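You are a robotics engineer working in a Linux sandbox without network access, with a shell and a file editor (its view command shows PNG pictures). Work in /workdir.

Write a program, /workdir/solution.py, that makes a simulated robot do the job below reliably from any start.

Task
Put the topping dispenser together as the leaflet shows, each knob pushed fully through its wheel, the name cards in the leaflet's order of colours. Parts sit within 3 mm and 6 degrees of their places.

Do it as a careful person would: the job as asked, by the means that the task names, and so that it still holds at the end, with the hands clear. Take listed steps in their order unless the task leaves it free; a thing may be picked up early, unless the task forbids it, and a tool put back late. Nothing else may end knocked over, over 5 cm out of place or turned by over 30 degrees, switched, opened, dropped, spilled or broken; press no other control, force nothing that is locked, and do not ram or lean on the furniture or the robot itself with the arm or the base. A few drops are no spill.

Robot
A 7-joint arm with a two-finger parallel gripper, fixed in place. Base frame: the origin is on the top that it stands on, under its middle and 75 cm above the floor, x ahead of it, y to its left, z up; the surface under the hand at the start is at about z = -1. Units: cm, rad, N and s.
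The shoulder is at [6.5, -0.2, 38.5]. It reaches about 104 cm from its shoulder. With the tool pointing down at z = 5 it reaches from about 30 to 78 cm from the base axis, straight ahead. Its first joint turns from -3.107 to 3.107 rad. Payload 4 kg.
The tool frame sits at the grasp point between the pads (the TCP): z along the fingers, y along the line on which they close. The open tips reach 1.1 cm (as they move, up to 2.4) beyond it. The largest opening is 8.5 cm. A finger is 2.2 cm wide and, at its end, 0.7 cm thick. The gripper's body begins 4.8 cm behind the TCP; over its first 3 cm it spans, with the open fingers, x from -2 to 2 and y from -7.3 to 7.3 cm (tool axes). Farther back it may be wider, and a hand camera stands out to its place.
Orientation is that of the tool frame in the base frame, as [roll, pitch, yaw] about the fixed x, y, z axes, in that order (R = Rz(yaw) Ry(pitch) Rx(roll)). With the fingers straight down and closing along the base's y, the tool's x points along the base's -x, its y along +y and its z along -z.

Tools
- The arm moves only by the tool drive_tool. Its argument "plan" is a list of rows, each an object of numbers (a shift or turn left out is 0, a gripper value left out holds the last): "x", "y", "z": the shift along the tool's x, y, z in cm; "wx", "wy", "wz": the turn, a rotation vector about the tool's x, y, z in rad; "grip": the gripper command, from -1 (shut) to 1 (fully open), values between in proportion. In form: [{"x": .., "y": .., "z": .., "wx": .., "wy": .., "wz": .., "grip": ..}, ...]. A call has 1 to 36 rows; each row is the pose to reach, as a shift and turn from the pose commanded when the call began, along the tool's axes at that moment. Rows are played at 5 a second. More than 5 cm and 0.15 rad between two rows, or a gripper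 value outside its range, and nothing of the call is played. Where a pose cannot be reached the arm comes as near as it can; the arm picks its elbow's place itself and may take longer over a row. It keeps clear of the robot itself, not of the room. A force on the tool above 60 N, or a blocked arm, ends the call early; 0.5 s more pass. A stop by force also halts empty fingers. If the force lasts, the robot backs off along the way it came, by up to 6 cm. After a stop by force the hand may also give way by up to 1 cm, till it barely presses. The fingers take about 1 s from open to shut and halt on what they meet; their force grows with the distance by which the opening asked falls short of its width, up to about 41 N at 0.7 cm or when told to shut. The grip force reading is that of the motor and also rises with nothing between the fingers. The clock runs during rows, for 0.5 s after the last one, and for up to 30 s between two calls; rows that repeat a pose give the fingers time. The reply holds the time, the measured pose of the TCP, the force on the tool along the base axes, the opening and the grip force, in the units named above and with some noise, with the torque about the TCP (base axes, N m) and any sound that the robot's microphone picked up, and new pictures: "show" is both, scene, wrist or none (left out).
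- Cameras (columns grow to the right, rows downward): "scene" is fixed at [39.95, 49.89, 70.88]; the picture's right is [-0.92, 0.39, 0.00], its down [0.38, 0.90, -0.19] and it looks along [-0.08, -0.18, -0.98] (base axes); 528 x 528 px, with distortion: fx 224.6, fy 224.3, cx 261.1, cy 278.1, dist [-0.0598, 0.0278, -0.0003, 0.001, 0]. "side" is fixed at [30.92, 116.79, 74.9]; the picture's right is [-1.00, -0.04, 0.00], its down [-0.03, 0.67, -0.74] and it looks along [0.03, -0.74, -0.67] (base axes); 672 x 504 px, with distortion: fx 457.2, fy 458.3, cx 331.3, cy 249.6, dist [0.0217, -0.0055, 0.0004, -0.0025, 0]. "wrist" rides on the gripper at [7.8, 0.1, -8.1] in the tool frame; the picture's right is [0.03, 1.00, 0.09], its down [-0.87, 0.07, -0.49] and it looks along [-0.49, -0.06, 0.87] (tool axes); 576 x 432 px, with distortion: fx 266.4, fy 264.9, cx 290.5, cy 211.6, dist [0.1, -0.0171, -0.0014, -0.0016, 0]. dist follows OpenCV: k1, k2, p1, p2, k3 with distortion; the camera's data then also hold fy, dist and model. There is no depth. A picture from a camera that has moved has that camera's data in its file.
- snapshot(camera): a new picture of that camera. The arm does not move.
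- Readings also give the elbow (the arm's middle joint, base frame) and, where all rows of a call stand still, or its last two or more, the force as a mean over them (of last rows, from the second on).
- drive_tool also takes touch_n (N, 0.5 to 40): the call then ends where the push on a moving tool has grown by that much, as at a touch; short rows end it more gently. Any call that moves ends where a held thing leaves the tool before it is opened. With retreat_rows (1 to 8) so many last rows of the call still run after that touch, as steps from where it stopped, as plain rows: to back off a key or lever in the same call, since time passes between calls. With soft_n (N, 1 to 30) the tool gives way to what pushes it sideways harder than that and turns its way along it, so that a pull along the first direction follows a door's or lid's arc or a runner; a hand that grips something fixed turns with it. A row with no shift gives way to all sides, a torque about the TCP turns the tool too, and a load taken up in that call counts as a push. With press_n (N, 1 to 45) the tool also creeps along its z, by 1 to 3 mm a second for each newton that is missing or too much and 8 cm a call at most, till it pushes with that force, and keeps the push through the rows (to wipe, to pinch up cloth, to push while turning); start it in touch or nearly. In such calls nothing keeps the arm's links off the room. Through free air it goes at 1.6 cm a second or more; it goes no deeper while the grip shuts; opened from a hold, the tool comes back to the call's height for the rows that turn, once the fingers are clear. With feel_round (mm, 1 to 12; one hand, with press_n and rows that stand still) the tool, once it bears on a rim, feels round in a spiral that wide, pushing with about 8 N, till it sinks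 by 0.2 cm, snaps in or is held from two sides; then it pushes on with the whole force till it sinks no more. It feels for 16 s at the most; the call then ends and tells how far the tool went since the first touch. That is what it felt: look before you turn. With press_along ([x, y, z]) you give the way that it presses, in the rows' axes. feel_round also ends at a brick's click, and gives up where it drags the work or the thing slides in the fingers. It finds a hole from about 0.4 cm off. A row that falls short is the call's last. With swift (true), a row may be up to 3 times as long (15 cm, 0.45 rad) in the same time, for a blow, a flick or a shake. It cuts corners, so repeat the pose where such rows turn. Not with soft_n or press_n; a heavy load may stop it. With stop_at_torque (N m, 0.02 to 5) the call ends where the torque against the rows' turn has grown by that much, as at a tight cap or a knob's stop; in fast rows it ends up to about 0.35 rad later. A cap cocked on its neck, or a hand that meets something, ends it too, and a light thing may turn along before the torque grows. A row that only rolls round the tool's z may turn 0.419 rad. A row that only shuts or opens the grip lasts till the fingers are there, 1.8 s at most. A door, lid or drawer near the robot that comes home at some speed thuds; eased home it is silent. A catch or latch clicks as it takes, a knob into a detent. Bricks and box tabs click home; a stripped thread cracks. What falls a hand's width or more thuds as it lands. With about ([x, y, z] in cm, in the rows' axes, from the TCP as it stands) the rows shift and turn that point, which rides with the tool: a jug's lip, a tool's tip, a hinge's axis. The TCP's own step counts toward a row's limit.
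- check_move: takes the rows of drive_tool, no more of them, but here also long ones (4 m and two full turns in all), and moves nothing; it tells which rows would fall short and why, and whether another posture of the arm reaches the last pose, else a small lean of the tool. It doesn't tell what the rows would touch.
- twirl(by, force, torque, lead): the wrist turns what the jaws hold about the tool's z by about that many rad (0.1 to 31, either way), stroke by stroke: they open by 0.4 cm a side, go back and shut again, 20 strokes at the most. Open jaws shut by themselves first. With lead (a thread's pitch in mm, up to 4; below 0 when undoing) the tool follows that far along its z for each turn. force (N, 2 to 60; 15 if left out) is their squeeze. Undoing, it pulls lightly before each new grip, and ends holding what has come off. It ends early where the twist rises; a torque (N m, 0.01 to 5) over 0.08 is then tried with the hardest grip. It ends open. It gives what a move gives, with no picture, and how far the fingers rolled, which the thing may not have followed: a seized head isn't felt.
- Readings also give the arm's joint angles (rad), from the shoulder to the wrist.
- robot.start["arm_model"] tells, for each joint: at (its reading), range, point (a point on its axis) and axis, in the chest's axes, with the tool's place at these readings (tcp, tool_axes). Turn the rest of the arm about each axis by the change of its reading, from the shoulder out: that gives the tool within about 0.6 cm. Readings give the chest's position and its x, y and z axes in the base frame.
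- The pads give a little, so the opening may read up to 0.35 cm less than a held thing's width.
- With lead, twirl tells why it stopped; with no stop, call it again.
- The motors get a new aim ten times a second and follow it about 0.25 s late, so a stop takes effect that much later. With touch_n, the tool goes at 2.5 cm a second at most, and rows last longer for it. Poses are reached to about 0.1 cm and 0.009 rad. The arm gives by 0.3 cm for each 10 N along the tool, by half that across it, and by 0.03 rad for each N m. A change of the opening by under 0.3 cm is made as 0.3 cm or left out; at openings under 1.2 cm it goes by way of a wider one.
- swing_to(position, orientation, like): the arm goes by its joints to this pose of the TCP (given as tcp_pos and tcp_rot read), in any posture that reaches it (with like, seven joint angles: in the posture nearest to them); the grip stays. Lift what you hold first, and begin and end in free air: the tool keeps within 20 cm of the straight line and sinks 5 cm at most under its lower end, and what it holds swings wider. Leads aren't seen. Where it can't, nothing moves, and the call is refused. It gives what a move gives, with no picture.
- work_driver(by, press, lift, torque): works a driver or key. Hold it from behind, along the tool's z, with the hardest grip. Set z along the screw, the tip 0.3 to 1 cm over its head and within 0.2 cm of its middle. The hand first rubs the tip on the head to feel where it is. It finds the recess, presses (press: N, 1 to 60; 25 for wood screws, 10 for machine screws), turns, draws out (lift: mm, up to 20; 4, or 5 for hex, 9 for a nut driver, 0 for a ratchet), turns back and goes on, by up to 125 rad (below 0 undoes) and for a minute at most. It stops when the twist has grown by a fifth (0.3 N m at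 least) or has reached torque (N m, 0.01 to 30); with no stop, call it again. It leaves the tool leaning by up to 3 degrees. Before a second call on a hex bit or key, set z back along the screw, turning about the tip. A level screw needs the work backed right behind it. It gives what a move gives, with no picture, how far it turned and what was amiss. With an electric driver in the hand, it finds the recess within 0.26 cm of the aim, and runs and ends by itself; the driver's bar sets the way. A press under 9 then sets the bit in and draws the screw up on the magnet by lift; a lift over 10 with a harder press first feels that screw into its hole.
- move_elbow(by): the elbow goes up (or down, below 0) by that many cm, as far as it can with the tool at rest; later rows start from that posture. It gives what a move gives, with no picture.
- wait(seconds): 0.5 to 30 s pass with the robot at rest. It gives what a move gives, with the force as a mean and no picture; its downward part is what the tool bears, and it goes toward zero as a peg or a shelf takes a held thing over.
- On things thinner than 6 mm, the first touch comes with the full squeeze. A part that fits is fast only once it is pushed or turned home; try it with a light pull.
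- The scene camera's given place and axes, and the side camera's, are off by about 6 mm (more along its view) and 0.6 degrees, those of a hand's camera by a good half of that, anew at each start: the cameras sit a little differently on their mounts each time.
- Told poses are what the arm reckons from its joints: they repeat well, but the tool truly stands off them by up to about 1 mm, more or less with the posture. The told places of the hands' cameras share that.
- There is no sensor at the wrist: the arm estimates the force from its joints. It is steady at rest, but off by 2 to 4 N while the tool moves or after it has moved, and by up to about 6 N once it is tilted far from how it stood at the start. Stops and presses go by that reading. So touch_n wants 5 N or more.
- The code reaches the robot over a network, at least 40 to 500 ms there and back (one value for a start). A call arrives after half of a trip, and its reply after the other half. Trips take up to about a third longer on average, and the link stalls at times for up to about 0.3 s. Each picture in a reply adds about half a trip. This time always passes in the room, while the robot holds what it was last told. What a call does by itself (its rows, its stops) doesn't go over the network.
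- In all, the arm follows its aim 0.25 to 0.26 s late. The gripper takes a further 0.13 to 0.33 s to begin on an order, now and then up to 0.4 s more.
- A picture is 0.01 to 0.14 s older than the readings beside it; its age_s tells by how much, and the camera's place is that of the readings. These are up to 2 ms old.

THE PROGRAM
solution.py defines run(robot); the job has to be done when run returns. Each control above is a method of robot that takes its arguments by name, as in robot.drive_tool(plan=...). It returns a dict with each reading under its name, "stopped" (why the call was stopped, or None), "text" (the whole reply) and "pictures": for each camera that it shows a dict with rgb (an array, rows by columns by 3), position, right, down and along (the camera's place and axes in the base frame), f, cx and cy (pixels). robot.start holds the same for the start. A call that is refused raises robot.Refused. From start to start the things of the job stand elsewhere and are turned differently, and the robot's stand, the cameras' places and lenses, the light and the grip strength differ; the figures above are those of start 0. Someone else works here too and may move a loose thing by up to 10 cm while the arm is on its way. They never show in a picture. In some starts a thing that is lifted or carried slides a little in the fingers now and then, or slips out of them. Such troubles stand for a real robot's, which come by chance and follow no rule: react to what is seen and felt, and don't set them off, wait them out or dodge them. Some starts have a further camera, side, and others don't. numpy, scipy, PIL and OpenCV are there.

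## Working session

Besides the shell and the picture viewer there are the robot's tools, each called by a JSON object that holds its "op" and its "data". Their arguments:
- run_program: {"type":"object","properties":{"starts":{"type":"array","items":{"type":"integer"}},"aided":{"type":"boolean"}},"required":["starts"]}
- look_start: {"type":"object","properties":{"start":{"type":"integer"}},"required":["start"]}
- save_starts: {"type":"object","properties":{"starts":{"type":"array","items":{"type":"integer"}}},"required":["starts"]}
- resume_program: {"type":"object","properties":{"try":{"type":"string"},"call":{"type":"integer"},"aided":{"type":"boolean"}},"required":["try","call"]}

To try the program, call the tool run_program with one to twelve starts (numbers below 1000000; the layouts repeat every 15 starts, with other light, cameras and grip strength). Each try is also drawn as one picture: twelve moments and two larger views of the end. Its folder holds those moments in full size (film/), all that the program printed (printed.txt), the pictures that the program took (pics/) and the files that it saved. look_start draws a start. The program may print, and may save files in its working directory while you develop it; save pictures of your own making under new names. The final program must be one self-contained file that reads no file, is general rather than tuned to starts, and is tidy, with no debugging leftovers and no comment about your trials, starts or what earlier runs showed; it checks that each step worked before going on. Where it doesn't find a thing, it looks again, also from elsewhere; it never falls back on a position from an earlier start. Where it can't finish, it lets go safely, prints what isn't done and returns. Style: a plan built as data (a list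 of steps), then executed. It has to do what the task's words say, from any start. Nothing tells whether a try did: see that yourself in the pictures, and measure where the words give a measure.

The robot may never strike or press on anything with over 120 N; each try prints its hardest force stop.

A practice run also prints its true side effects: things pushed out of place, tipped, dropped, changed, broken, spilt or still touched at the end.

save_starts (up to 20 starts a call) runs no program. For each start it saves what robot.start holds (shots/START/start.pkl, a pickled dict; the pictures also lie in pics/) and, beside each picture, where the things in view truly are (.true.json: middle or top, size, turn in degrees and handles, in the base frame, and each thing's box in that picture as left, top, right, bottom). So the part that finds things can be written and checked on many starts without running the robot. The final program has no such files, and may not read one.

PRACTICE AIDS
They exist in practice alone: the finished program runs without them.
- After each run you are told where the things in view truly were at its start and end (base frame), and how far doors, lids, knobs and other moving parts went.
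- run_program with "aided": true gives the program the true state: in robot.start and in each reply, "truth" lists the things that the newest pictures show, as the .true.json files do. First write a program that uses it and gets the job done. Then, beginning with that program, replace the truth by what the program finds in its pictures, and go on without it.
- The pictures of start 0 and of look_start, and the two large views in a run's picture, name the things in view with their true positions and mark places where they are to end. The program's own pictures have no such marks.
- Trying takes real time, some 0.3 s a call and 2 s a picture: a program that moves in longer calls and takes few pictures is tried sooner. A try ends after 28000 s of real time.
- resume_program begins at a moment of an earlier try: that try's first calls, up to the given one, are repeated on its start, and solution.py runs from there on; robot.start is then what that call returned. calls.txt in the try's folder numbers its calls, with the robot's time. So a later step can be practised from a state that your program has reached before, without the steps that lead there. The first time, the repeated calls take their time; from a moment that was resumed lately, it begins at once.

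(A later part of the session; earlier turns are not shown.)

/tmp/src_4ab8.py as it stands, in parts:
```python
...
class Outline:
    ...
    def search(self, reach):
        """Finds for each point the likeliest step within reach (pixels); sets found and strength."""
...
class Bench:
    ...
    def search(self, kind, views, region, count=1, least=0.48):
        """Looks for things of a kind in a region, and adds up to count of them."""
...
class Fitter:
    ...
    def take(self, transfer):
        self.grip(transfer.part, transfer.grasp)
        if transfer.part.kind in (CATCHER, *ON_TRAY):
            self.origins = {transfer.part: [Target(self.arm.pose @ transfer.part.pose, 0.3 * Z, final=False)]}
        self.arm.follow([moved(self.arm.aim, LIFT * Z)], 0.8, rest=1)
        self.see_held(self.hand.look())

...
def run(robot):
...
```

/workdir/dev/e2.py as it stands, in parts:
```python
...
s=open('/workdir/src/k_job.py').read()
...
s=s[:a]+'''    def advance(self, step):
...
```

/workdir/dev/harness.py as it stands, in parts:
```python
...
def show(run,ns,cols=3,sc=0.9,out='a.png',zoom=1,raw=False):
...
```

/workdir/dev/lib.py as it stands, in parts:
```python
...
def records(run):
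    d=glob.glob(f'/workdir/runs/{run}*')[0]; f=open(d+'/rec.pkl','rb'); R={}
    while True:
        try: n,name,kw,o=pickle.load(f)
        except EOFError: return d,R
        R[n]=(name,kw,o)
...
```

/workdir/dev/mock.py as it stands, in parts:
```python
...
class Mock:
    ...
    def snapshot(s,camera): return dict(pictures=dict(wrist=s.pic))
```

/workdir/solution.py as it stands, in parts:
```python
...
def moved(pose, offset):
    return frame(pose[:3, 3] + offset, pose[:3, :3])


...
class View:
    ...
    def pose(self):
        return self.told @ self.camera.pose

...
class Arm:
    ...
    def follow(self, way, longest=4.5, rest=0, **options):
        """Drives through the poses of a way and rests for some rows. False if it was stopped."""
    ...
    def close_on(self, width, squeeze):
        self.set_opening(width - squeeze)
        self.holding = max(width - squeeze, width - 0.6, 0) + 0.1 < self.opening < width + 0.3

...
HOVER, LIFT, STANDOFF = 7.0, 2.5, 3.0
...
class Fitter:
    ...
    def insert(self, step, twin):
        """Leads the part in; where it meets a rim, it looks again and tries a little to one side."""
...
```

```bash
cd /workdir; sed -n 1,190p src/f_kinds.py; grep -n "def chute" -A16 src/c_parts.py
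```

```text
# ----------------------------------------------------------------------------------------------
# How each kind of thing lies, is taken and goes in
# ----------------------------------------------------------------------------------------------

@dataclass(eq=False)
class Grasp:
    pose: np.ndarray  # of the tool, in the thing's frame
    width: float  # on which the fingers close
    opening: float  # with which they come
    cost: float  # 0.5 or more for a grasp that serves only to lay the thing down another way


def pinches(contact, across, width, opening, depth, leans, copies=(np.eye(4),), cost=0.0, aside=0.0):
    """Grasps that close along across on a contact, which then lies depth behind the fingertips, and aside.

    The fingers point down, leaned about the line on which they close by each of the leans (degrees).
    """
    grasps = []
    for lean, side, copy in itertools.product(leans, (1, -1), copies):
        along = rotation(across * lean * DEG) @ -Z
        axes = np.c_[np.cross(side * across, along), side * across, along]
        pose = frame(contact - (tip_reach(width) - depth) * along, axes)
        grasps.append(Grasp(copy @ pose @ shift(-aside), width, opening, cost))
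    return grasps


def pokes(contact, leans):
    """Tool poses at which the edge of the shut fingertips, leading along y, touches a contact."""
    edge = np.array([1.1, 0, tip_reach(0) - 0.45])
    return [frame(contact) @ turn(X, lean * DEG) @ turn(Z, math.pi / 2) @ POINTING_DOWN @ frame(-edge) @ side
            for lean in leans for side in turns(Z, 2)]


def lying(shape, *attitudes):
    """Each attitude, raised so that the shape rests on z = 0."""
    return [moved(attitude, -Z * apply(attitude, shape.corners)[:, 2].min()) for attitude in attitudes]


def both(first, second):
    return [a @ b for a in first for b in second]


def card_grasps():
    """A card is taken by its edges, upright or off the table, or where these can't be reached, by its faces."""
    def depth(lean):
        """With it the fingers just clear the table that the card lies on."""
        sine, cosine = abs(math.sin(lean * DEG)), math.cos(lean * DEG)
        return (0.08 - max(0.65 * sine, 1.1 * sine - 0.45 * cosine)) / cosine

    faces = both(turns(Z, 2), [shift(z=1.7) @ turn(X, math.pi / 2)])
    grasps = pinches(2.75 * Z, X, 5.6, 6.4, 0.7, [side * lean for lean in range(33, 60, 5) for side in (-1, 1)])
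    grasps += pinches(2.75 * Z, X, 5.6, 6.4, 0.7, range(-25, 26, 10), cost=0.5)  # too steep to pass the hoppers
    for lean, height in ((35, 1.05), (45, 1.55), (55, 1.9)):
        grasps += pinches(height * Z, X, 5.6, 6.4, depth(90 - lean), (-lean, lean), cost=0.4)
    for lean, off in itertools.product((0, 25, -25), (0, 0.9, -0.9)):
        for contact, across, width in ((off * Y, X, 5.6), (2 * off * X, Y, 3.4)):
            grasps += pinches(contact, across, width, width + 0.8, depth(lean), [lean], faces, cost=0.5 + abs(off))
    return grasps + pinches(2.9 * Z, Y, 0.4, 2.0, 0.5, (-20, 0, 20), cost=1.0)


@dataclass(eq=False)
class Kind:
    name: str
    shape: Shape
    hull: Shape  # what others keep clear of
    yaws: range  # degrees at which a search tries it
    rests: list = field(default_factory=lambda: [np.eye(4)])  # how it can lie on the table; the usual way first
    sign: Shape = None  # what a search looks for, if not all of it
    lookalikes: list = field(default_factory=lambda: [np.eye(4)])  # turns that a search doesn't tell apart
    twins: list = field(default_factory=lambda: [np.eye(4)])  # turns that leave it as it is
    glances: int = 2  # in how many views a search tries each spot
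    wobble: float = 0.3  # degrees by which it may lie off level
    margin: float = 0.4
    grasps: list = ()
    squeeze: float = 1.0  # cm by which the opening asked falls short of its width
    count: int = 3
    host: "Kind" = None
    seat: tuple = (0, 0, 0)  # its place in the host's frame
    way_in: tuple = (0, 0, 0)  # from where it is let go to where it is just free of the host
    short: tuple = (0, 0, 0)  # from its place to where it is let go; the rest is a push
    play: float = 0.1  # its room to each side as it goes in
    standoff: float = 0.5  # the least distance from the host at which it doesn't hide it
    twist: float = 0.0  # by how much it is turned to and fro about its y axis as it goes in
    pushes: list = ()  # tool poses at which the shut fingers touch it for that push
    late_grasps: list = ()  # grasps that leave the fingers room to drive it the rest of the way
    last_grasps: list = ()  # grasps that are clear of the host even when it is home, but hold by friction alone
    slack: float = math.inf  # how far it may slide out of the fingers and still be put in

    @property
    def outward(self):
        """The axis of its seat along which it comes out."""
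        return unit(np.array(self.way_in, float)).round()


def nearest_twin(kind, pose, goal):
    return min(kind.twins, key=lambda twin: apart(pose @ twin, goal)[1])


def make_kinds():
    quarter, half = math.pi / 2, math.pi
    every_lean, some_leans, upright = range(-180, 180, 15), range(-45, 46, 15), np.eye(4)
    stand = Kind("stand", stand_shape(), Shape([box(17, 4.6, (0, STAND_TOP)), box(17, (-7.2, 0), (6.2, RAIL_TOP)),
                                                box(17, (-7.2, 0), (0, 0.4))]), range(0, 360, 8),
                 lookalikes=both([shift(k * PITCH) for k in (0, -1, 1)], turns(Z, 2)), margin=0.15, count=1)
    tray = Kind("tray", tray_shape(), tray_shape(), range(0, 360, 10), margin=0.0,
                lookalikes=[upright, shift(y=-11.2) @ turn(Z, half)], count=1)
    leaflet = Kind("leaflet", leaflet_shape(), Shape([prism([(0, 0), (15, 26.3), (20, 26.3), (20, 0)], 0, 20.7)], 2),
                   range(0, 360, 8), sign=leaflet_shape((0, 20.7), (0, 9.5)), glances=3, margin=1.0, count=1)

    catcher = Kind("crumb catcher", catcher_shape(), Shape([box(14.85, 5.6, (0, 1.6))]), range(0, 180, 6),
                   lookalikes=[shift(x) for x in (0, 1, -1, 2, -2)], twins=turns(Z, 2),
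                   grasps=pinches(-5.45 * Y + 1.15 * Z, Y, 0.3, 2.4, 0.6, [0, -20, 20], turns(Z, 2)),
                   count=1, host=stand, seat=(0, -2.55, STAND_FLOOR), short=(0, -4.5, 0.2), way_in=(0, -5.7, 1.3),
                   pushes=pokes((0, -5.6, 0.7), [10, 17]), slack=0.5)

    shape = chute_shape()
    walls = (mirrored([box((2.5, 2.8), 2.8, (SPIGOT, CHUTE_TOP))], X)
             + mirrored([box(2.5, (2, 2.8), (SPIGOT, 6.3)), box(2.5, (2.5, 2.8), (6.3, CHUTE_TOP))], Y))
    faces = both(turns(Z, 4), [shift(z=4.1) @ turn(Y, quarter)])
    chute = Kind("chute", shape, Shape(walls + [box(2.1, 1.6, (0, SPIGOT))]), range(0, 360, 15),
                 lying(shape, upright, turn(X, quarter), turn(Y, quarter), turn(X, half)),
                 lookalikes=turns(Z, 4)[:2], twins=turns(Z, 2),
                 grasps=pinches(4.5 * Z, X, 5.6, 7.2, 1.2, every_lean, turns(Z, 4)[:2])
                 + pinches(2.2 * Z, Y, 5.6, 6.6, 0.6, some_leans, faces, cost=0.5)
                 + pinches(2.65 * Z, X, 5.0, 6.0, 0.45, [0], faces, cost=1.5)
                 + pinches(0.6 * Z, Y, 3.2, 4.4, 0.4, (150, 180, 210), cost=0.5)
                 + pinches(2.65 * X + 6 * Z, X, 0.3, 2.0, 0.8, [0], turns(Z, 2), cost=1.0),
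                 host=stand, seat=(0, 0, STAND_TOP - SPIGOT), way_in=(0, 0, SPIGOT))

    shape, faces = wheel_shape(), both(turns(Z, 2), turns(Y, 6))
    wheel = Kind("wheel", shape, Shape([prism(polygon(2.3, 6), 1, 1.85), box(0.8, 2.4, 0.8)]), range(0, 180, 20),
                 lying(shape, upright, turn(X, quarter)), lookalikes=turns(Z, 12)[:6], twins=faces,
                 grasps=pinches(1.95 * Z, X, 2.45, 4.0, 1.5, (-10, 0, 10), turns(Y, 6))
                 + pinches(1.95 * Z, X, 2.45, 4.0, 1.35, (-30, -20, 20, 30), turns(Y, 6))
                 + pinches(1.95 * Z - 1.3 * Y, X, 2.45, 3.4, 1.0, (45, 60, 75, 90, 105), faces, cost=1.0)
                 + pinches(0 * Z, Y, 4.8, 6.4, 0.9, every_lean, cost=0.5)
                 + pinches(0 * Z, X, 4.6, 6.2, 0.9, every_lean, turns(Y, 3), cost=1.0),
                 host=chute, seat=(0, 0, AXLE_HEIGHT), short=(0, 0, 0.6), way_in=(0, 0, 3.0))

    shape = knob_shape()
    knob = Kind("knob", shape, Shape([prism(polygon(1.7, 8), 1, (-4.35, -2.4)), box(0.5, (-2.4, KNOB_TIP), 0.5)]),
                range(0, 360, 12), lying(shape, turn(X, -11 * DEG), upright, turn(X, quarter)), twins=turns(Y, 6),
                lookalikes=[shift(y=KNOB_HEAD) @ turn(Z, k * 14 * DEG) @ shift(y=-KNOB_HEAD) for k in range(-3, 4)],
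                wobble=2.5, margin=0.2,
                grasps=pinches(KNOB_HEAD * Y, Y, 1.95, 3.1, 1.1, [0], turns(Y, 36), aside=1.86)
                + pinches(KNOB_HEAD * Y, X, 3.3, 4.9, 0.5, some_leans, turns(Y, 12), cost=1.0)
                + pinches(0.2 * Y, X, 0.95, 2.2, 0.6, (-40, -20, 0, 25), turns(Y, 12), cost=1.5)
                + pinches(2.4 * Y, X, 0.95, 2.2, 0.35, (-90, -70, -45, -20, 0), turns(Y, 12), cost=2.0),
                host=chute, seat=(0, -2.8 - KNOB_SHOULDER, AXLE_HEIGHT), short=(0, -0.8, 0), way_in=(0, -4.9, 0),
                twist=22 * DEG, slack=0.9,
                late_grasps=pinches(KNOB_HEAD * Y + 1.3 * Z, Y, 1.95, 3.1, 0.53, [0], turns(Y, 36)),
                last_grasps=pinches((KNOB_HEAD - 0.3) * Y, X, 3.25, 4.6, 1.0, (0, 15, 30), turns(Y, 36)))

    shape = hopper_shape()
    hopper = Kind("hopper", shape, Shape([box(3.25, 3.25, (0, 2)), box(4.3, 4.3, (2, HOPPER_TOP))]), range(0, 360, 15),
                  lying(shape, upright, turn(X, quarter), turn(X, half)), twins=turns(Z, 4), glances=3, margin=0.3,
                  grasps=pinches(-4.15 * Y + 10 * Z, Y, 0.3, 2.6, 1.5, range(-50, 51, 10), turns(Z, 4))
                  + pinches(0 * Z, X, 6.5, 8.0, 0.75, range(90, 271, 15), turns(Z, 4)[:2], cost=1.0),
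                  host=chute, seat=(0, 0, CHUTE_TOP - COLLAR_DEPTH), way_in=(0, 0, COLLAR_DEPTH), standoff=3.0)

    shape = lid_shape()
    lid = Kind("lid", shape, Shape([box(4.4, 4.4, (0, 1.3)), box(1.2, 1.2, (1.3, 3.3))]), range(0, 360, 15),
               lying(shape, upright, turn(X, half - 24 * DEG)), twins=turns(Z, 4),
               grasps=pinches(2.7 * Z, X, 2.4, 4.4, 0.85, range(-56, 57, 8), turns(Z, 36)[:18]),
               host=hopper, seat=(0, 0, HOPPER_TOP - LIP), way_in=(0, 0, LIP))

    cards, hull = {}, Shape([box(2.8, 0.2, (0, 1.5)), box(2.1, 0.2, (0, 3.4))], 0.2)
    for colour, rgb in CARD_COLOURS.items():
        shape = card_shape(rgb)
        cards[colour] = Kind(colour + " card", shape, hull, range(0, 360, 12), lying(shape, turn(X, quarter), upright),
                             twins=turns(Z, 2), margin=0.1, grasps=card_grasps(), squeeze=0.3, count=1,
                             host=stand, seat=(0, SLOT_Y, RAIL_TOP - 1.2), way_in=(0, 0, 1.2), play=0.07)
    return stand, tray, leaflet, catcher, chute, wheel, knob, hopper, lid, cards


STAND, TRAY, LEAFLET, CATCHER, CHUTE, WHEEL, KNOB, HOPPER, LID, CARDS = make_kinds()
STACK, BAYS = (CHUTE, WHEEL, KNOB, HOPPER, LID), (-1, 0, 1)
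BEFORE_STAND = Shape([box(17, (-14, -7), (0, 1))])
DOORSTEP = Kind("room to work in", BEFORE_STAND, BEFORE_STAND, range(0))
ROBOT_PIECES = [prism(polygon(11, 12), 2, (-2, 7)), box((-10, 12.5), (-12.5, 21.7), (7, 11)),
                prism(polygon(5.2, 8) + SHOULDER[:2], 2, (11, 33)), prism(polygon(3.5, 8) + (-4.5, 17.2), 2, (11, 90))]
ROBOT = Kind("robot", Shape([Piece(piece.corners, finish=VAGUE) for piece in ROBOT_PIECES]), Shape(ROBOT_PIECES, 2),
             range(0), margin=0.8)
41:def chute_shape():
42-    walls = (SPIGOT, CHUTE_TOP)
43-    cheek = prism([(2.42, 3), (2.42, 6.3), (1.5, 6.3), (0.86, 5.4), (0.86, 3)], 1, (2.0, 2.5), GREY)
44-    hole = prism(polygon(0.56, 12) + (0, AXLE_HEIGHT), 1, (2.8, 2.81), DARK)
45-    return Shape(mirrored([box((2.5, 2.8), 2.8, walls, GREY)], X) + mirrored([cheek], X, Y)
46-                 + mirrored([box(2.5, (2.5, 2.8), walls, GREY), box(0.86, (2.0, 2.5), (3, 4.24), GREY), hole], Y)
47-                 + [box(2.5, 2.5, (SPIGOT, 1.9), GREY), box(2.5, 2.5, (1.9, 2), (0.28, 0.29, 0.28)),
48-                    box(1.7, 1.2, (2, 2.01), BLACK), prism(rounded(2.1, 1.6, 0.5), 2, (0.01, SPIGOT), GREY),
49-                    prism(rounded(2.1, 1.6, 0.5), 2, (0, 0.01), DARK)], 0.3, gloom=0.75)
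50-
51-
52-def wheel_shape():
53-    return Shape([prism(polygon(0.84, 12), 1, 2.4, RED), prism(polygon(0.52, 6), 1, 2.41, BLACK)]
54-                 + turned([box((0.7, 2.3), 1.85, 0.11, RED)], Y, 6), 0.3)
55-
56-
57-def knob_shape():
```

```bash
cd /workdir/dev; cat > slips.py <<'E'
import glob,re,sys
from harness import *
for f in sorted(glob.glob(f'/workdir/runs/{sys.argv[1]}*_start*/log.txt')):
    L=open(f).read().split('\n'); run=f.split('/')[-2]
    R=None; take=None
    for i,l in enumerate(L):
        if ' take ' in l and l[0]=='[': take=re.search(r'take (.*?) \[(.*?)\] tilt (\d+)',l).groups()
        if 'slipped out' in l and take and l[0]=='[':
            n=int(l[1:].split()[0])
            R=R or records(run)[1]
            if n not in R: continue
            k=n-1
            while k in R and 'tcp_pos' not in R[k][2]: k-=1
            if k not in R or R[k][2]['grip_force']<2: continue
            g=k
            while g in R and R[g][2].get('grip_force',9)>2: g-=1
            g+=1
            while 'tcp_pos' not in R[g][2]: g+=1
            acc=next((m for m in L[i:i+400] if ' accept '+take[0] in m or 'STEP' in m or ' take ' in m),'')
            a=re.search(r'accept .*? \[(.*?)\] up \[(.*?)\]',acc)
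            snd=re.findall(r'(?:heard).*',R[n][2]['text'])
            f3=lambda p:' '.join(str(round(x)) for x in p)
            print(run[:3]+'_'+run[9:],n,take[0][:7],'t'+take[2],f3(R[g][2]['tcp_pos']),':',f3(R[k][2]['tcp_pos']),'->',f3(R[n][2]['tcp_pos']),R[n][0][:2],(R[n][2]['stopped'] or '')[15:17]+'/'+str(len(R[n][1].get('plan',[]))),f"{R[n][2]['time']-R[g][2]['time']:.1f}s",'F',round(R[k][2]['grip_force']),'|',a and f3(map(float,a.group(1).split())),'|',a and a.group(2).split()[-1],*[s[7:30] for s in snd])
E
python slips.py '04[1-9]'; python slips.py 05
```

```text
041_1 129 chute t0 29 56 7 : 29 56 13 -> 28 37 16 dr 18/23 5.2s F 29 | None | None
041_6 678 lid t0 27 -23 4 : 27 -23 6 -> 27 -23 20 dr 4:/6 2.9s F 25 | 28 -24 1 | 1.
042_45 438 knob t45 28 72 3 : 32 40 14 -> 32 39 14 dr 10/25 82.2s F 27 | None | None
042_50 83 crumb c t0 50 -21 2 : 50 -21 2 -> 50 -21 5 dr 5:/5 1.7s F 36 | 48 -16 0 | 1.
042_52 213 knob t2 43 54 4 : 40 54 22 -> 46 38 19 dr 14/36 7.4s F 24 | 44 31 0 | 0.98 thud
042_52 300 knob t2 43 48 5 : 37 4 14 -> 37 5 14 dr 4:/25 87.3s F 20 | None | None
042_52 452 knob t4 43 40 5 : 43 40 7 -> 40 40 22 dr 4:/4 3.9s F 22 | 38 38 2 | -0.98
042_52 535 knob t11 42 33 4 : 42 33 7 -> 44 35 13 dr 2:/2 3.6s F 22 | 48 25 0 | 0.97
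042_52 605 knob t16 46 27 4 : 42 25 14 -> 42 26 14 dr 4:/25 25.6s F 19 | None | None
042_52 741 hopper t0 35 -27 10 : 35 -27 13 -> 35 -19 31 dr 5:/5 3.9s F 24 | 50 -26 5 | 1. thud
042_52 1213 teal ca t35 48 -14 1 : 43 22 27 -> 40 26 27 dr 4:/4 12.5s F 18 | 42 38 0 | 0.01 thud
043_52 502 knob t1 39 25 15 : 39 25 15 -> 39 26 15 dr 6:/25 3.0s F 24 | None | None
044_45 89 crumb c t0 46 37 2 : 45 31 4 -> 41 31 3 dr 23/32 18.6s F 28 | 36 30 0 | 1.
044_46 171 wheel t10 16 63 5 : 23 66 22 -> 24 43 22 dr 22/36 8.8s F 39 | 28 42 2 | 0. thud
044_46 338 knob t10 32 12 15 : 32 12 15 -> 31 10 15 dr 9:/25 3.8s F 28 | None | None
044_50 316 knob t17 30 -17 10 : 30 -17 18 -> 40 -9 15 dr 12/36 40.3s F 33 | 49 -10 1 | 0.62 thud
044_51 1226 knob t6 43 5 15 : 43 5 15 -> 42 4 15 dr 22/25 7.4s F 34 | None | None
044_53 311 knob t1 42 55 3 : 43 55 8 -> 42 50 9 dr 6:/28 4.2s F 24 | 38 52 2 | 0.99
044_54 307 crumb c t0 51 21 2 : 51 21 5 -> 51 21 13 dr 2:/2 4.2s F 22 | 46 25 0 | 1.
044_54 816 knob t11 28 30 15 : 28 30 15 -> 27 30 15 dr 6:/25 11.1s F 20 | None | None
044_55 391 knob t4 41 -9 15 : 40 -9 15 -> 40 -9 15 dr 23/25 35.9s F 22 | None | None
046_38 539 hopper t0 41 -19 11 : 41 -19 13 -> 40 -13 26 dr 4:/5 3.5s F 21 | 47 -19 4 | 0.01
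046_50 107 crumb c t0 49 -18 2 : 46 -14 5 -> 44 -13 4 dr 3:/3 9.8s F 36 | 40 -9 0 | 1.
046_57 212 wheel t30 81 28 3 : 81 28 5 -> 75 31 13 dr 3:/3 3.4s F 35 | 79 32 2 | 1.
046_59 72 crumb c t0 45 20 3 : 45 20 3 -> 45 20 5 dr 5:/5 1.7s F 36 | 40 19 0 | 1.
046_59 705 purple  t25 27 58 4 : 27 58 18 -> 27 49 18 dr 8:/32 5.6s F 18 | 23 52 0 | 0. thud
049_46 603 lid t0 51 -7 4 : 51 -7 6 -> 46 -7 22 dr 4:/6 3.6s F 38 | 49 -6 1 | 1.
049_61 236 wheel t10 23 67 5 : 26 68 22 -> 26 42 22 dr 25/36 9.8s F 23 | 26 42 2 | 0. thud
049_61 704 lid t0 51 -7 4 : 51 -7 6 -> 48 -7 19 dr 3:/7 4.1s F 23 | 49 -7 1 | 1.
049_63 496 hopper t0 40 -21 11 : 40 -21 13 -> 39 -17 29 dr 5:/5 3.3s F 28 | 46 -14 5 | 0.32
050_64 568 hopper t0 42 -17 11 : 42 -17 13 -> 40 -13 26 dr 4:/5 4.1s F 23 | 50 -19 4 | 0.
050_66 684 purple  t25 56 22 4 : 56 22 7 -> 58 21 18 dr 3:/3 3.6s F 21 | 57 21 2 | 1. thud
050_72 57 crumb c t0 59 -12 2 : 59 -12 2 -> 60 -12 5 dr 5:/5 1.6s F 26 | 55 -10 0 | 1.
050_72 720 orange  t25 63 36 4 : 33 -9 22 -> 62 18 22 dr 32/36 35.2s F 17 | 64 13 0 | 0.01 thud
050_74 511 hopper t0 36 -17 11 : 36 -17 13 -> 35 -13 26 dr 4:/5 3.8s F 36 | None | None
052_71 158 wheel t0 63 -22 4 : 63 -22 4 -> 63 -22 7 dr 5:/5 1.7s F 33 | 63 -23 1 | 1.
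052_73 632 orange  t33 65 11 4 : 66 10 18 -> 57 1 18 dr 10/36 6.1s F 18 | 60 5 1 | 0.34 thud
052_76 148 wheel t10 23 67 4 : 23 67 7 -> 25 68 22 dr 4:/4 4.1s F 35 | 9 77 2 | 0. thud
052_76 646 lid t16 26 -2 4 : 26 -2 4 -> 26 -2 6 dr 5:/5 1.5s F 36 | 25 -2 1 | 1.
052_78 54 crumb c t0 55 16 3 : 55 16 3 -> 55 16 6 dr 5:/5 1.9s F 23 | 50 15 1 | 1.
052_78 192 wheel t10 19 62 5 : 26 64 22 -> 26 52 22 dr 11/36 7.5s F 25 | 28 62 2 | 1. thud
053_78 441 knob t9 39 57 4 : 39 57 6 -> 38 57 18 dr 3:/3 4.2s F 23 | 35 60 2 | -0.43
053_79 709 teal ca t33 34 50 4 : 36 50 18 -> 35 42 18 dr 9:/18 5.6s F 18 | 34 41 1 | 1. thud
054_85 306 knob t1 74 0 3 : 73 0 8 -> 64 -5 9 dr 10/29 5.6s F 22 | 66 0 2 | 1.
054_85 624 lid t16 13 -20 3 : 13 -34 37 -> 17 -30 37 dr 4:/18 5.8s F 25 | 17 -30 1 | 1. thud
054_86 54 crumb c t0 39 -41 2 : 39 -41 2 -> 39 -41 5 dr 5:/5 1.5s F 32 | 37 -36 0 | 1.
054_89 673 lid t0 47 -5 4 : 47 -5 4 -> 46 -5 6 dr 5:/5 1.7s F 27 | 47 -5 1 | 1.
054_89 715 lid t8 33 -3 4 : 33 -3 4 -> 33 -3 6 dr 5:/5 1.9s F 25 | 35 -4 1 | 1.
054_90 82 crumb c t0 46 37 2 : 46 37 4 -> 46 37 8 dr 1:/1 3.1s F 34 | 42 36 0 | 1.
054_90 577 hopper t0 60 -3 10 : 60 -3 12 -> 48 1 30 dr 6:/6 3.6s F 33 | 40 9 4 | 0. thud
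056_94 53 crumb c t0 52 15 3 : 52 15 3 -> 52 15 5 dr 5:/5 1.7s F 18 | 47 16 0 | 1.
056_94 144 chute t0 56 53 5 : 56 53 7 -> 46 53 18 dr 4:/4 4.3s F 20 | None | None
056_98 89 crumb c t0 50 30 3 : 50 30 5 -> 50 30 13 dr 2:/2 2.9s F 35 | 45 29 0 | 1.
056_98 108 crumb c t0 50 30 3 : 50 30 3 -> 50 30 5 dr 5:/5 1.7s F 35 | 45 29 0 | 1.
056_98 199 chute t0 50 49 5 : 50 49 8 -> 42 50 18 dr 3:/3 3.7s F 35 | None | None
```

```bash
cd /workdir/dev; python - <<'E'
from harness import *
import re
for run,n in (('056_start94',144),('056_start98',199),('041_start1',129)):
    d,R=records(run)
    for k in range(n-3,n+5):
        if k in R: print(run,k,R[k][0],R[k][2].get('time'),re.findall(r'heard.*',R[k][2]['text']))
E
tail -5 ../runs/041_start1/printed.txt; cat mk.py; cat res.py; sed -n 138,147p ../runs/056_start94/calls.txt | cut -c1-150; ls ../runs/056_start94/film ../runs/056_start98/film; sed -n 1,20p ../src/c_parts.py
```

```text
056_start94 141 drive_tool 362.3 []
056_start94 142 drive_tool 364.1 []
056_start94 143 snapshot None []
056_start94 144 drive_tool 366.6 []
056_start94 145 drive_tool 368.2 ['heard: thud']
056_start94 146 swing_to 370.7 []
056_start94 147 snapshot None []
056_start94 148 swing_to 376.0 []
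056_start98 196 drive_tool 424.6 []
056_start98 197 drive_tool 426.2 []
056_start98 198 snapshot None []
056_start98 199 drive_tool 428.3 []
056_start98 200 drive_tool 429.7 ['heard: thud, thud']
056_start98 201 swing_to 431.6 []
056_start98 202 snapshot None []
056_start98 203 swing_to 433.9 []
041_start1 126 drive_tool 299.3 []
041_start1 127 drive_tool 301.4 []
041_start1 128 drive_tool 302.6 []
041_start1 129 drive_tool 306.6 []
041_start1 130 drive_tool 307.8 []
041_start1 131 snapshot None []
041_start1 132 drive_tool 308.9 []
041_start1 133 swing_to 314.1 []
[1089] teal card (right): it isn't where it was
Not done: chute (right): it wasn't found.
Not done: wheel (right): an earlier part is missing.
Not done: knob (right): an earlier part is missing.
Not done: hopper (right): an earlier part is missing.
"""mk.py [final] : self-contained solution, instrumented unless final"""
import sys,glob,re
src=''.join(open(f).read() for f in sorted(glob.glob('/workdir/src/*.py')))
def cut(f,name):
    s=open('/workdir/dev/'+f).read(); m=re.search(r'^(def|class) '+name+r'\b.*?(?=^\S)',s+'\nX',re.S|re.M) ; a=m.start(); b=re.search(r'^\S',s[a+1:].split('\n',1)[1]+'\nX',re.M).start()
    return s[a:s.index('\n',a)+1+b]
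if 'final' not in sys.argv:
    src+='\nimport os,pickle,time,traceback\nnp.set_printoptions(precision=3,suppress=True,linewidth=170)\n'+cut('lib.py','Proxy')+''.join(cut('harness.py',n) for n in ('fmt','save_state','instrument','impatient'))+'''
_run=run
def run(robot):
  global r
  r=Proxy(robot); r.colours=None; instrument(r); impatient(r)
  try: _run(r)
  except Exception as e:
    r.say(traceback.format_exc()); print(repr(e))
'''
if 'drop' in sys.argv: src+=open('/workdir/dev/drop.py').read()
open('/workdir/solution.py','w').write(src)
"""res.py RUN:K:END[:TAG] ... : resume script that picks the case by the tool's place"""
import sys,pickle
C=[]
for a in sys.argv[1:]:
    run,k,end,*tag=a.split(':'); tag=tag[0] if tag else f'step{k}'; S=pickle.load(open(f'/workdir/runs/{run}/mine/{tag}.pkl','rb')); print(run,'call',S['n'])
    C.append((list(S['reply']['tcp_pos']),run,int(k),int(end),tag,S['n']))
open('/workdir/solution.py','w').write(f'''import sys
sys.path.insert(0,'/workdir/dev')
from harness import *
def run(robot):
  _,run,k,end,tag,n=min({C},key=lambda c:math.dist(c[0],robot.start['tcp_pos']))
  r=Proxy(robot,n); h,S=load_state(f'/workdir/runs/{{run}}/mine/{{tag}}.pkl',r); r.hand=h; instrument(r); j=job_from(h); r.colours=S['colours']
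  try:
    plan=make_plan(r.colours,h.bench.far_bays_first)
    if 'again' in tag: j.recover(plan[k],h.arm.pose[:3,3])
    r.k=k-1
    for step in plan[k:end]:
        why=j.carry_out(step)
        if why: print('NOT DONE',step,why)
    j.finish()
  except Exception as e:
    r.say(traceback.format_exc()); print(repr(e))
''')
138 356.4 s swing_to
139 356.7 s snapshot
140 360.6 s drive_tool
141 362.3 s drive_tool
142 364.1 s drive_tool
143 364.4 s snapshot
144 366.6 s drive_tool
145 368.2 s drive_tool
146 370.7 s swing_to
147 371.0 s snapshot
../runs/056_start94/film:
00_0s.png
01_30s.png
02_71s.png
03_159s.png
04_204s.png
05_255s.png
06_320s.png
07_421s.png
08_602s.png
09_864s.png
10_1106s.png
11_1352s.png

../runs/056_start98/film:
00_0s.png
01_26s.png
02_64s.png
03_134s.png
04_186s.png
05_233s.png
06_293s.png
07_372s.png
08_482s.png
09_719s.png
10_944s.png
11_1172s.png

# ----------------------------------------------------------------------------------------------
# The things of the job. Each stands on z = 0 of its own frame, or has its axis along y.
# In the stand's frame the origin is under the middle hole and the front is towards -y.
# ----------------------------------------------------------------------------------------------

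TABLE, TINT = np.array([0.66, 0.78, 0.68]), np.array([0.38, 0.49, 0.48])
BLACK, DARK, GREY = (0.07, 0.07, 0.07), (0.29, 0.29, 0.31), (0.73, 0.76, 0.75)
STEEL, WHITE, GLASS = (0.82, 0.82, 0.85), (0.9, 0.89, 0.88), (0.56, 0.65, 0.7)
RED, BLUE = (0.75, 0.2, 0.15), (0.42, 0.57, 0.75)
CARD_COLOURS = {"orange": (0.9, 0.55, 0.25), "purple": (0.6, 0.3, 0.75), "teal": (0.25, 0.65, 0.65)}

PITCH, STAND_FLOOR, STAND_TOP, RAIL_TOP, SLOT_Y = 10.5, 0.55, 8.6, 7.78, -6.39
CHUTE_TOP, SPIGOT, AXLE_HEIGHT = 6.6, 1.6, 5.1
HOPPER_TOP, COLLAR_DEPTH, LIP = 11.5, 0.7, 0.8
KNOB_TIP, KNOB_SHOULDER, KNOB_HEAD = 4.35, -1.35, -3.38
CARD_NAME = np.array([[(x, 0, z) for x in np.linspace(-2.2, 2.2, 30)] for z in (2.0, 2.15, 2.3)])
LEAFLET_PAGE = shift(z=0.48) @ turn(X, 60 * DEG)
LEAFLET_STRIPS = [(4.9, 2.05, 0), (10.5, 2.05, 0), (16.2, 2.05, 0)]
```

```bash
cd /workdir/dev; python - <<'E'
from harness import *
show('056_start94',[139,143,147,('056_start98',194),('056_start98',198),('056_start98',202)],3,0.7,raw=True)
E
```

```text
(no output)
```

View /workdir/v/a.png

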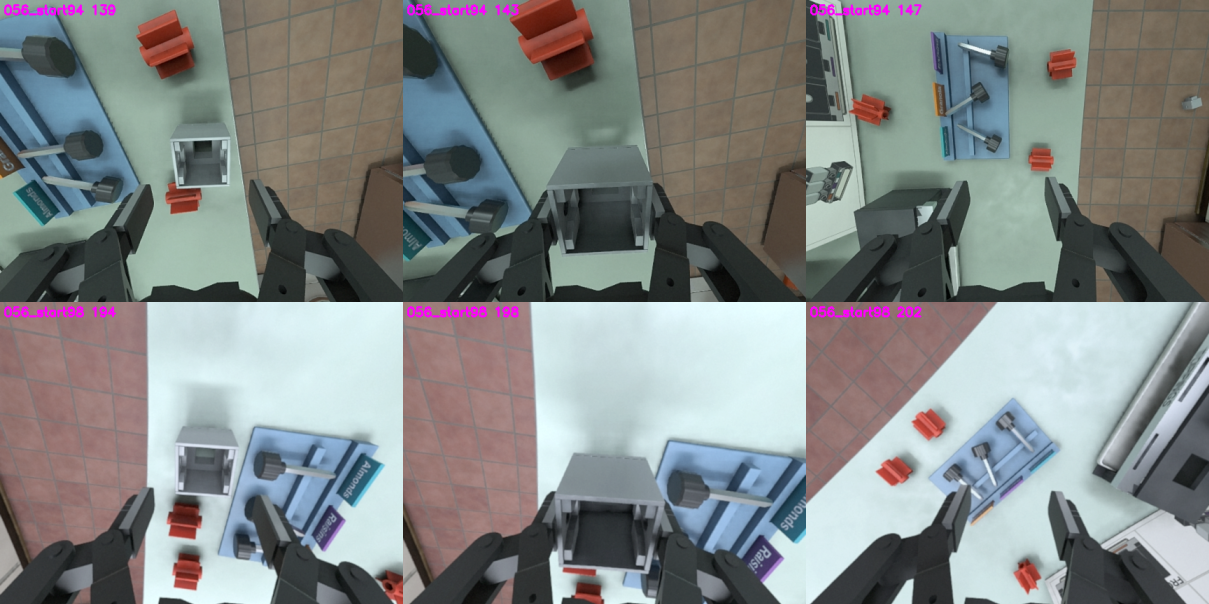

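```bash
cd /workdir/dev; cat > fling.py <<'E'
"""fling.py RUN CLOSECALL LASTCALL SQUEEZE WIDTH: repeats the calls with another squeeze"""
import sys
from lib import records
run,a,b,sq,w=sys.argv[1],int(sys.argv[2]),int(sys.argv[3]),float(sys.argv[4]),float(sys.argv[5])
R=records(run)[1]; g=2*(w-sq)/8.5-1
C=[(R[k][0],{**R[k][1],**({'plan':[dict(r,grip=g) for r in R[k][1]['plan']]} if 'plan' in R[k][1] else {})}) for k in range(a,b+1)]
open('/workdir/solution.py','w').write(f'''import sys,re
sys.path.insert(0,'/workdir/dev'); import ed
def run(robot):
  for name,kw in {C}+[('wait',dict(seconds=2))]:
    o=getattr(robot,name)(**kw)
    if 'tcp_pos' in o: print(o['time'],o['tcp_pos'],o['gripper_width'],o['grip_force'],(o['stopped'] or '')[:40],re.findall('heard.*',o['text']))
''')
E
python fling.py 056_start94 141 144 0.3 5.6
```

```text
(no output)
```

{"op": "resume_program", "data": {"try": "056_start94", "call": 140}}

```text
start 94: the program ran to its end; ended at 370 s after 5 calls; force stops 0; side effects: none; picture: runs/057_start94/film.png
truly, at the start (base frame, cm): topping dispenser stand middle [26.3, 23.4, 3.9], turned 89.0 degrees; crumb catcher middle [47.1, 16.3, 0.4], turned 82.0 degrees; granola name card middle [33.7, 58.0, 1.7], turned 88.0 degrees; wheel chute middle [25.2, 45.9, 2.9], turned 72.0 degrees; portion wheel middle [51.7, 46.0, 1.7], turned 84.0 degrees; dispenser knob middle [39.8, 51.4, 1.9], turned 61.0 degrees; topping hopper middle [48.6, -21.2, 5.4], turned 93.0 degrees; hopper lid middle [50.5, -7.3, 1.3], turned 76.0 degrees; raisins name card middle [33.9, 65.6, 1.7], turned 88.0 degrees; wheel chute middle [56.2, 52.7, 2.9], turned 78.0 degrees; portion wheel middle [20.9, 56.6, 1.7], turned 68.0 degrees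; dispenser knob middle [39.7, 56.6, 1.9], turned 85.0 degrees; topping hopper middle [38.0, -16.7, 5.4], turned 79.0 degrees; hopper lid middle [38.6, -4.2, 1.3], turned 75.0 degrees; almonds name card middle [33.4, 50.4, 1.7], turned -92.0 degrees; wheel chute middle [26.9, 66.5, 2.9], turned 83.0 degrees
truly, at the end (base frame, cm): topping dispenser stand middle [26.3, 23.4, 3.9], turned 89.0 degrees; crumb catcher middle [27.5, 23.3, 1.0], turned 89.0 degrees; granola name card middle [33.5, 58.0, 1.7], turned 88.0 degrees; wheel chute middle [25.0, 23.4, 9.9], turned 89.0 degrees; portion wheel middle [51.8, 45.9, 1.7], turned 84.0 degrees; dispenser knob middle [39.8, 51.4, 1.9], turned 61.0 degrees; topping hopper middle [48.6, -21.2, 5.4], turned 93.0 degrees; hopper lid middle [50.5, -7.3, 1.3], turned 76.0 degrees; raisins name card middle [33.9, 65.6, 1.7], turned 88.0 degrees; wheel chute middle [59.4, 48.3, 2.4], turned 142.0 degrees; portion wheel middle [20.9, 56.6, 1.7], turned 68.0 degrees; dispenser knob middle [38.0, 58.0, 1.9], turned 77.0 degrees; topping hopper middle [38.0, -16.7, 5.4], turned 79.0 degrees; hopper lid middle [38.6, -4.2, 1.3], turned 75.0 degrees; almonds name card middle [33.4, 50.4, 1.7], turned -92.0 degrees; wheel chute middle [24.8, 13.0, 9.9], turned 89.0 degrees
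362.5 [56.08, 52.74, 4.92] 5.6 17.2  []
364.3 [56.11, 52.75, 7.43] 5.6 17.8  []
366.7 [46.04, 53.34, 18.05] 5.32 0.0 stopped in row 4: the held thing left th []
369.5 [46.05, 53.34, 18.05] 5.32 0.0  []
```

```bash
cd /workdir/dev; cat > fling.py <<'E'
"""fling.py SQUEEZE WIDTH DX DY DZ ROWS: grips, lifts and carries"""
import sys
sq,w,dx,dy,dz,n=map(float,sys.argv[1:])
open('/workdir/solution.py','w').write(f'''import sys,re
sys.path.insert(0,'/workdir/dev')
from lib import *
def run(robot):
  arm=Arm(robot); arm.close_on({w},{sq}); print(arm.opening,arm.reply['grip_force']); arm.holding=False
  arm.follow([moved(arm.aim, LIFT * Z)], 0.8, rest=1); robot.snapshot(camera='wrist')
  arm.follow([moved(arm.aim,({dx},{dy},{dz}))],math.hypot({dx},{dy},{dz})/{n}+0.01)
  print(arm.pose[:3,3],arm.opening,(arm.stopped or '')[:40],re.findall('heard.*',arm.reply['text']+robot.wait(seconds=2)['text']))
''')
E
python fling.py 1.0 5.6 -5 3 10.5 4
```

```text
(no output)
```

{"op": "resume_program", "data": {"try": "056_start94", "call": 140}}

```text
start 94: the program ran to its end; ended at 369 s after 5 calls; force stops 0; side effects: td chute1 is still touched; picture: runs/058_start94/film.png
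truly, at the start (base frame, cm): topping dispenser stand middle [26.3, 23.4, 3.9], turned 89.0 degrees; crumb catcher middle [47.1, 16.3, 0.4], turned 82.0 degrees; granola name card middle [33.7, 58.0, 1.7], turned 88.0 degrees; wheel chute middle [25.2, 45.9, 2.9], turned 72.0 degrees; portion wheel middle [51.7, 46.0, 1.7], turned 84.0 degrees; dispenser knob middle [39.8, 51.4, 1.9], turned 61.0 degrees; topping hopper middle [48.6, -21.2, 5.4], turned 93.0 degrees; hopper lid middle [50.5, -7.3, 1.3], turned 76.0 degrees; raisins name card middle [33.9, 65.6, 1.7], turned 88.0 degrees; wheel chute middle [56.2, 52.7, 2.9], turned 78.0 degrees; portion wheel middle [20.9, 56.6, 1.7], turned 68.0 degrees; dispenser knob middle [39.7, 56.6, 1.9], turned 85.0 degrees; topping hopper middle [38.0, -16.7, 5.4], turned 79.0 degrees; hopper lid middle [38.6, -4.2, 1.3], turned 75.0 degrees; almonds name card middle [33.4, 50.4, 1.7], turned -92.0 degrees; wheel chute middle [26.9, 66.5, 2.9], turned 83.0 degrees
truly, at the end (base frame, cm): topping dispenser stand middle [26.3, 23.4, 3.9], turned 89.0 degrees; crumb catcher middle [27.5, 23.3, 1.0], turned 89.0 degrees; granola name card middle [33.7, 58.0, 1.7], turned 88.0 degrees; wheel chute middle [25.0, 23.4, 9.9], turned 89.0 degrees; portion wheel middle [51.7, 46.0, 1.7], turned 84.0 degrees; dispenser knob middle [39.8, 51.4, 1.9], turned 61.0 degrees; topping hopper middle [48.6, -21.2, 5.4], turned 93.0 degrees; hopper lid middle [50.5, -7.3, 1.3], turned 76.0 degrees; raisins name card middle [33.9, 65.6, 1.7], turned 88.0 degrees; wheel chute middle [51.1, 55.8, 15.4], turned 78.0 degrees; portion wheel middle [20.9, 56.6, 1.7], turned 68.0 degrees; dispenser knob middle [39.7, 56.6, 1.9], turned 85.0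 degrees; topping hopper middle [38.0, -16.7, 5.4], turned 79.0 degrees; hopper lid middle [38.6, -4.2, 1.3], turned 75.0 degrees; almonds name card middle [33.4, 50.4, 1.7], turned -92.0 degrees; wheel chute middle [24.8, 13.0, 9.9], turned 89.0 degrees
5.6 19.9
[51.01 55.86 17.89] 5.6  []
```

```bash
cd /workdir/dev; python fling.py 0.3 5.6 -5 3 10.5 4
```

```text
(no output)
```

{"op": "resume_program", "data": {"try": "056_start94", "call": 140}}

```text
start 94: the program ran to its end; ended at 369 s after 5 calls; force stops 0; side effects: td chute1 is still touched; picture: runs/059_start94/film.png
truly, at the start (base frame, cm): topping dispenser stand middle [26.3, 23.4, 3.9], turned 89.0 degrees; crumb catcher middle [47.1, 16.3, 0.4], turned 82.0 degrees; granola name card middle [33.7, 58.0, 1.7], turned 88.0 degrees; wheel chute middle [25.2, 45.9, 2.9], turned 72.0 degrees; portion wheel middle [51.7, 46.0, 1.7], turned 84.0 degrees; dispenser knob middle [39.8, 51.4, 1.9], turned 61.0 degrees; topping hopper middle [48.6, -21.2, 5.4], turned 93.0 degrees; hopper lid middle [50.5, -7.3, 1.3], turned 76.0 degrees; raisins name card middle [33.9, 65.6, 1.7], turned 88.0 degrees; wheel chute middle [56.2, 52.7, 2.9], turned 78.0 degrees; portion wheel middle [20.9, 56.6, 1.7], turned 68.0 degrees; dispenser knob middle [39.7, 56.6, 1.9], turned 85.0 degrees; topping hopper middle [38.0, -16.7, 5.4], turned 79.0 degrees; hopper lid middle [38.6, -4.2, 1.3], turned 75.0 degrees; almonds name card middle [33.4, 50.4, 1.7], turned -92.0 degrees; wheel chute middle [26.9, 66.5, 2.9], turned 83.0 degrees
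truly, at the end (base frame, cm): topping dispenser stand middle [26.3, 23.4, 3.9], turned 89.0 degrees; crumb catcher middle [27.5, 23.3, 1.0], turned 89.0 degrees; granola name card middle [33.7, 58.0, 1.7], turned 88.0 degrees; wheel chute middle [25.0, 23.4, 9.9], turned 89.0 degrees; portion wheel middle [51.7, 46.0, 1.7], turned 84.0 degrees; dispenser knob middle [39.8, 51.4, 1.9], turned 61.0 degrees; topping hopper middle [48.6, -21.2, 5.4], turned 93.0 degrees; hopper lid middle [50.5, -7.3, 1.3], turned 76.0 degrees; raisins name card middle [33.9, 65.6, 1.7], turned 88.0 degrees; wheel chute middle [51.1, 55.8, 15.9], turned 78.0 degrees; portion wheel middle [20.9, 56.6, 1.7], turned 68.0 degrees; dispenser knob middle [39.7, 56.6, 1.9], turned 85.0 degrees; topping hopper middle [38.0, -16.7, 5.4], turned 79.0 degrees; hopper lid middle [38.6, -4.2, 1.3], turned 75.0 degrees; almonds name card middle [33.4, 50.4, 1.7], turned -92.0 degrees; wheel chute middle [24.8, 13.0, 9.9], turned 89.0 degrees
5.6 17.2
[51.06 55.8  17.84] 5.6  []
```

```bash
cd /workdir/dev; python mk.py; python - <<'E'
import glob,re,collections
import numpy as np
D=collections.defaultdict(list)
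for f in sorted(glob.glob('/workdir/runs/0[45]*_start*/log.txt')):
    take=None
    for l in open(f):
        m=re.search(r'\] +take (.*?) \[.*\] tilt (\d+) w (\S+)',l)
        if m: take=(m.group(1).split()[-1],float(m.group(3))); W=[]
        m=re.search(r'\] w (\S+) (\S+)',l)
        if m and take:
            w,F=map(float,m.groups())
            if F>5: W.append((w,F))
            elif W: D[take].append((W[0][0],min(w for w,_ in W),W[0][1])); take=None
for k,v in sorted(D.items()):
    v=np.array(v); print(k,len(v),'first',np.percentile(v[:,0],[0,5,50,100]).round(2),'least',np.percentile(v[:,1],[0,2,5,50]).round(2),'F',np.percentile(v[:,2],[0,50,100]).round())
E
cat ../src/j_choice.py | sed -n 1,60p
```

```text
('card', 3.4) 1 first [3.38 3.38 3.38 3.38] least [3.38 3.38 3.38 3.38] F [18. 18. 18.]
('card', 5.6) 258 first [5.59 5.59 5.6  5.62] least [5.59 5.59 5.59 5.6 ] F [16. 18. 20.]
('catcher', 0.3) 114 first [0.   0.26 0.28 0.31] least [0.   0.   0.   0.28] F [18. 28. 40.]
('chute', 5.6) 289 first [0.   5.59 5.6  5.64] least [0.   5.59 5.59 5.6 ] F [20. 30. 43.]
('hopper', 0.3) 230 first [0.26 0.26 0.28 0.3 ] least [0.   0.   0.26 0.28] F [18. 28. 41.]
('hopper', 6.5) 3 first [6.43 6.43 6.44 6.44] least [6.43 6.43 6.43 6.44] F [23. 24. 33.]
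('knob', 1.95) 455 first [1.73 1.87 1.91 1.96] least [1.73 1.85 1.87 1.88] F [18. 27. 40.]
('knob', 3.25) 10 first [3.31 3.31 3.42 3.51] least [3.28 3.28 3.28 3.36] F [23. 28. 39.]
('lid', 2.4) 232 first [0.   2.35 2.39 2.42] least [0.   2.35 2.35 2.39] F [20. 28. 44.]
('wheel', 2.45) 249 first [2.51 2.51 2.52 2.56] least [2.48 2.48 2.51 2.52] F [20. 30. 41.]
('wheel', 4.6) 3 first [4.59 4.59 4.61 4.61] least [4.59 4.59 4.59 4.61] F [24. 34. 38.]
('wheel', 4.8) 13 first [4.79 4.79 4.8  4.81] least [4.79 4.79 4.79 4.8 ] F [26. 33. 40.]

# ----------------------------------------------------------------------------------------------
# Choosing a part, a grasp and a way round to put it
# ----------------------------------------------------------------------------------------------

HOVER, LIFT, STANDOFF = 7.0, 2.5, 3.0
TO_FINGERTIPS = turn(Y, -33 * DEG)  # from the tool's z to the camera's line of sight to them


@dataclass(eq=False)
class Target:
    pose: np.ndarray  # where a part is let go
    way_out: np.ndarray  # from there to where it is just free
    final: bool = True  # False on the table
    twist: float = 0.0

    def offset(self, standoff):
        return self.way_out + standoff * unit(self.way_out)

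    def barred(self, kind, room):
        """Whether a part of a kind would run into something on its way in."""
        return any(room.gap(moved(self.pose, share * self.offset(STANDOFF)), kind.hull) < 0.1 for share in (0, 0.5, 1))

    def tools(self, grasp, share):
        """The tool's pose there; with a twist, the two at a share of it."""
        if not self.twist:
            return [self.pose @ grasp]
        return [self.pose @ turn(Y, side * share * self.twist) @ grasp for side in (-1, 1)]

    def effort(self, grasp):
        """How awkward a grasp is there. Only part of a twist, or no reach to spare for its push, costs more."""
        def twisting(tool):
            cost = effort(tool, offset)
            return cost + 3 * (cost < math.inf and strain(joints_for(moved(tool, -3.5 * unit(offset)))) == math.inf)

        offset = self.offset(STANDOFF)
        midway = twisting(self.pose @ grasp) if self.twist else effort(self.pose @ grasp, offset)
        if not self.twist or midway == math.inf:
            return midway
        return min(cost + max(midway, *map(twisting, self.tools(grasp, share))) for share, cost in ((1, 0), (0.55, 5)))


@dataclass
class Transfer:
    part: Part
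    grasp: Grasp
    target: Target
    twin: np.ndarray
    cost: float

    def stations(self):
        """Where the hand takes the part and where it lets go: its pose, its way from there and its opening."""
        return [(self.part.place @ self.grasp.pose, LIFT * Z, self.grasp.opening)] + [
            (tool, self.target.offset(STANDOFF), release_opening(self.grasp.width))
            for tool in self.target.tools(self.twin @ self.grasp.pose, 0.55)]

    def meets(self, other):
        """Whether the hand or the part would run into another part."""
        room = Room([other], -math.inf)
        return self.target.barred(self.part.kind, room) or math.inf in (crowding(*at, room) for at in self.stations())
```

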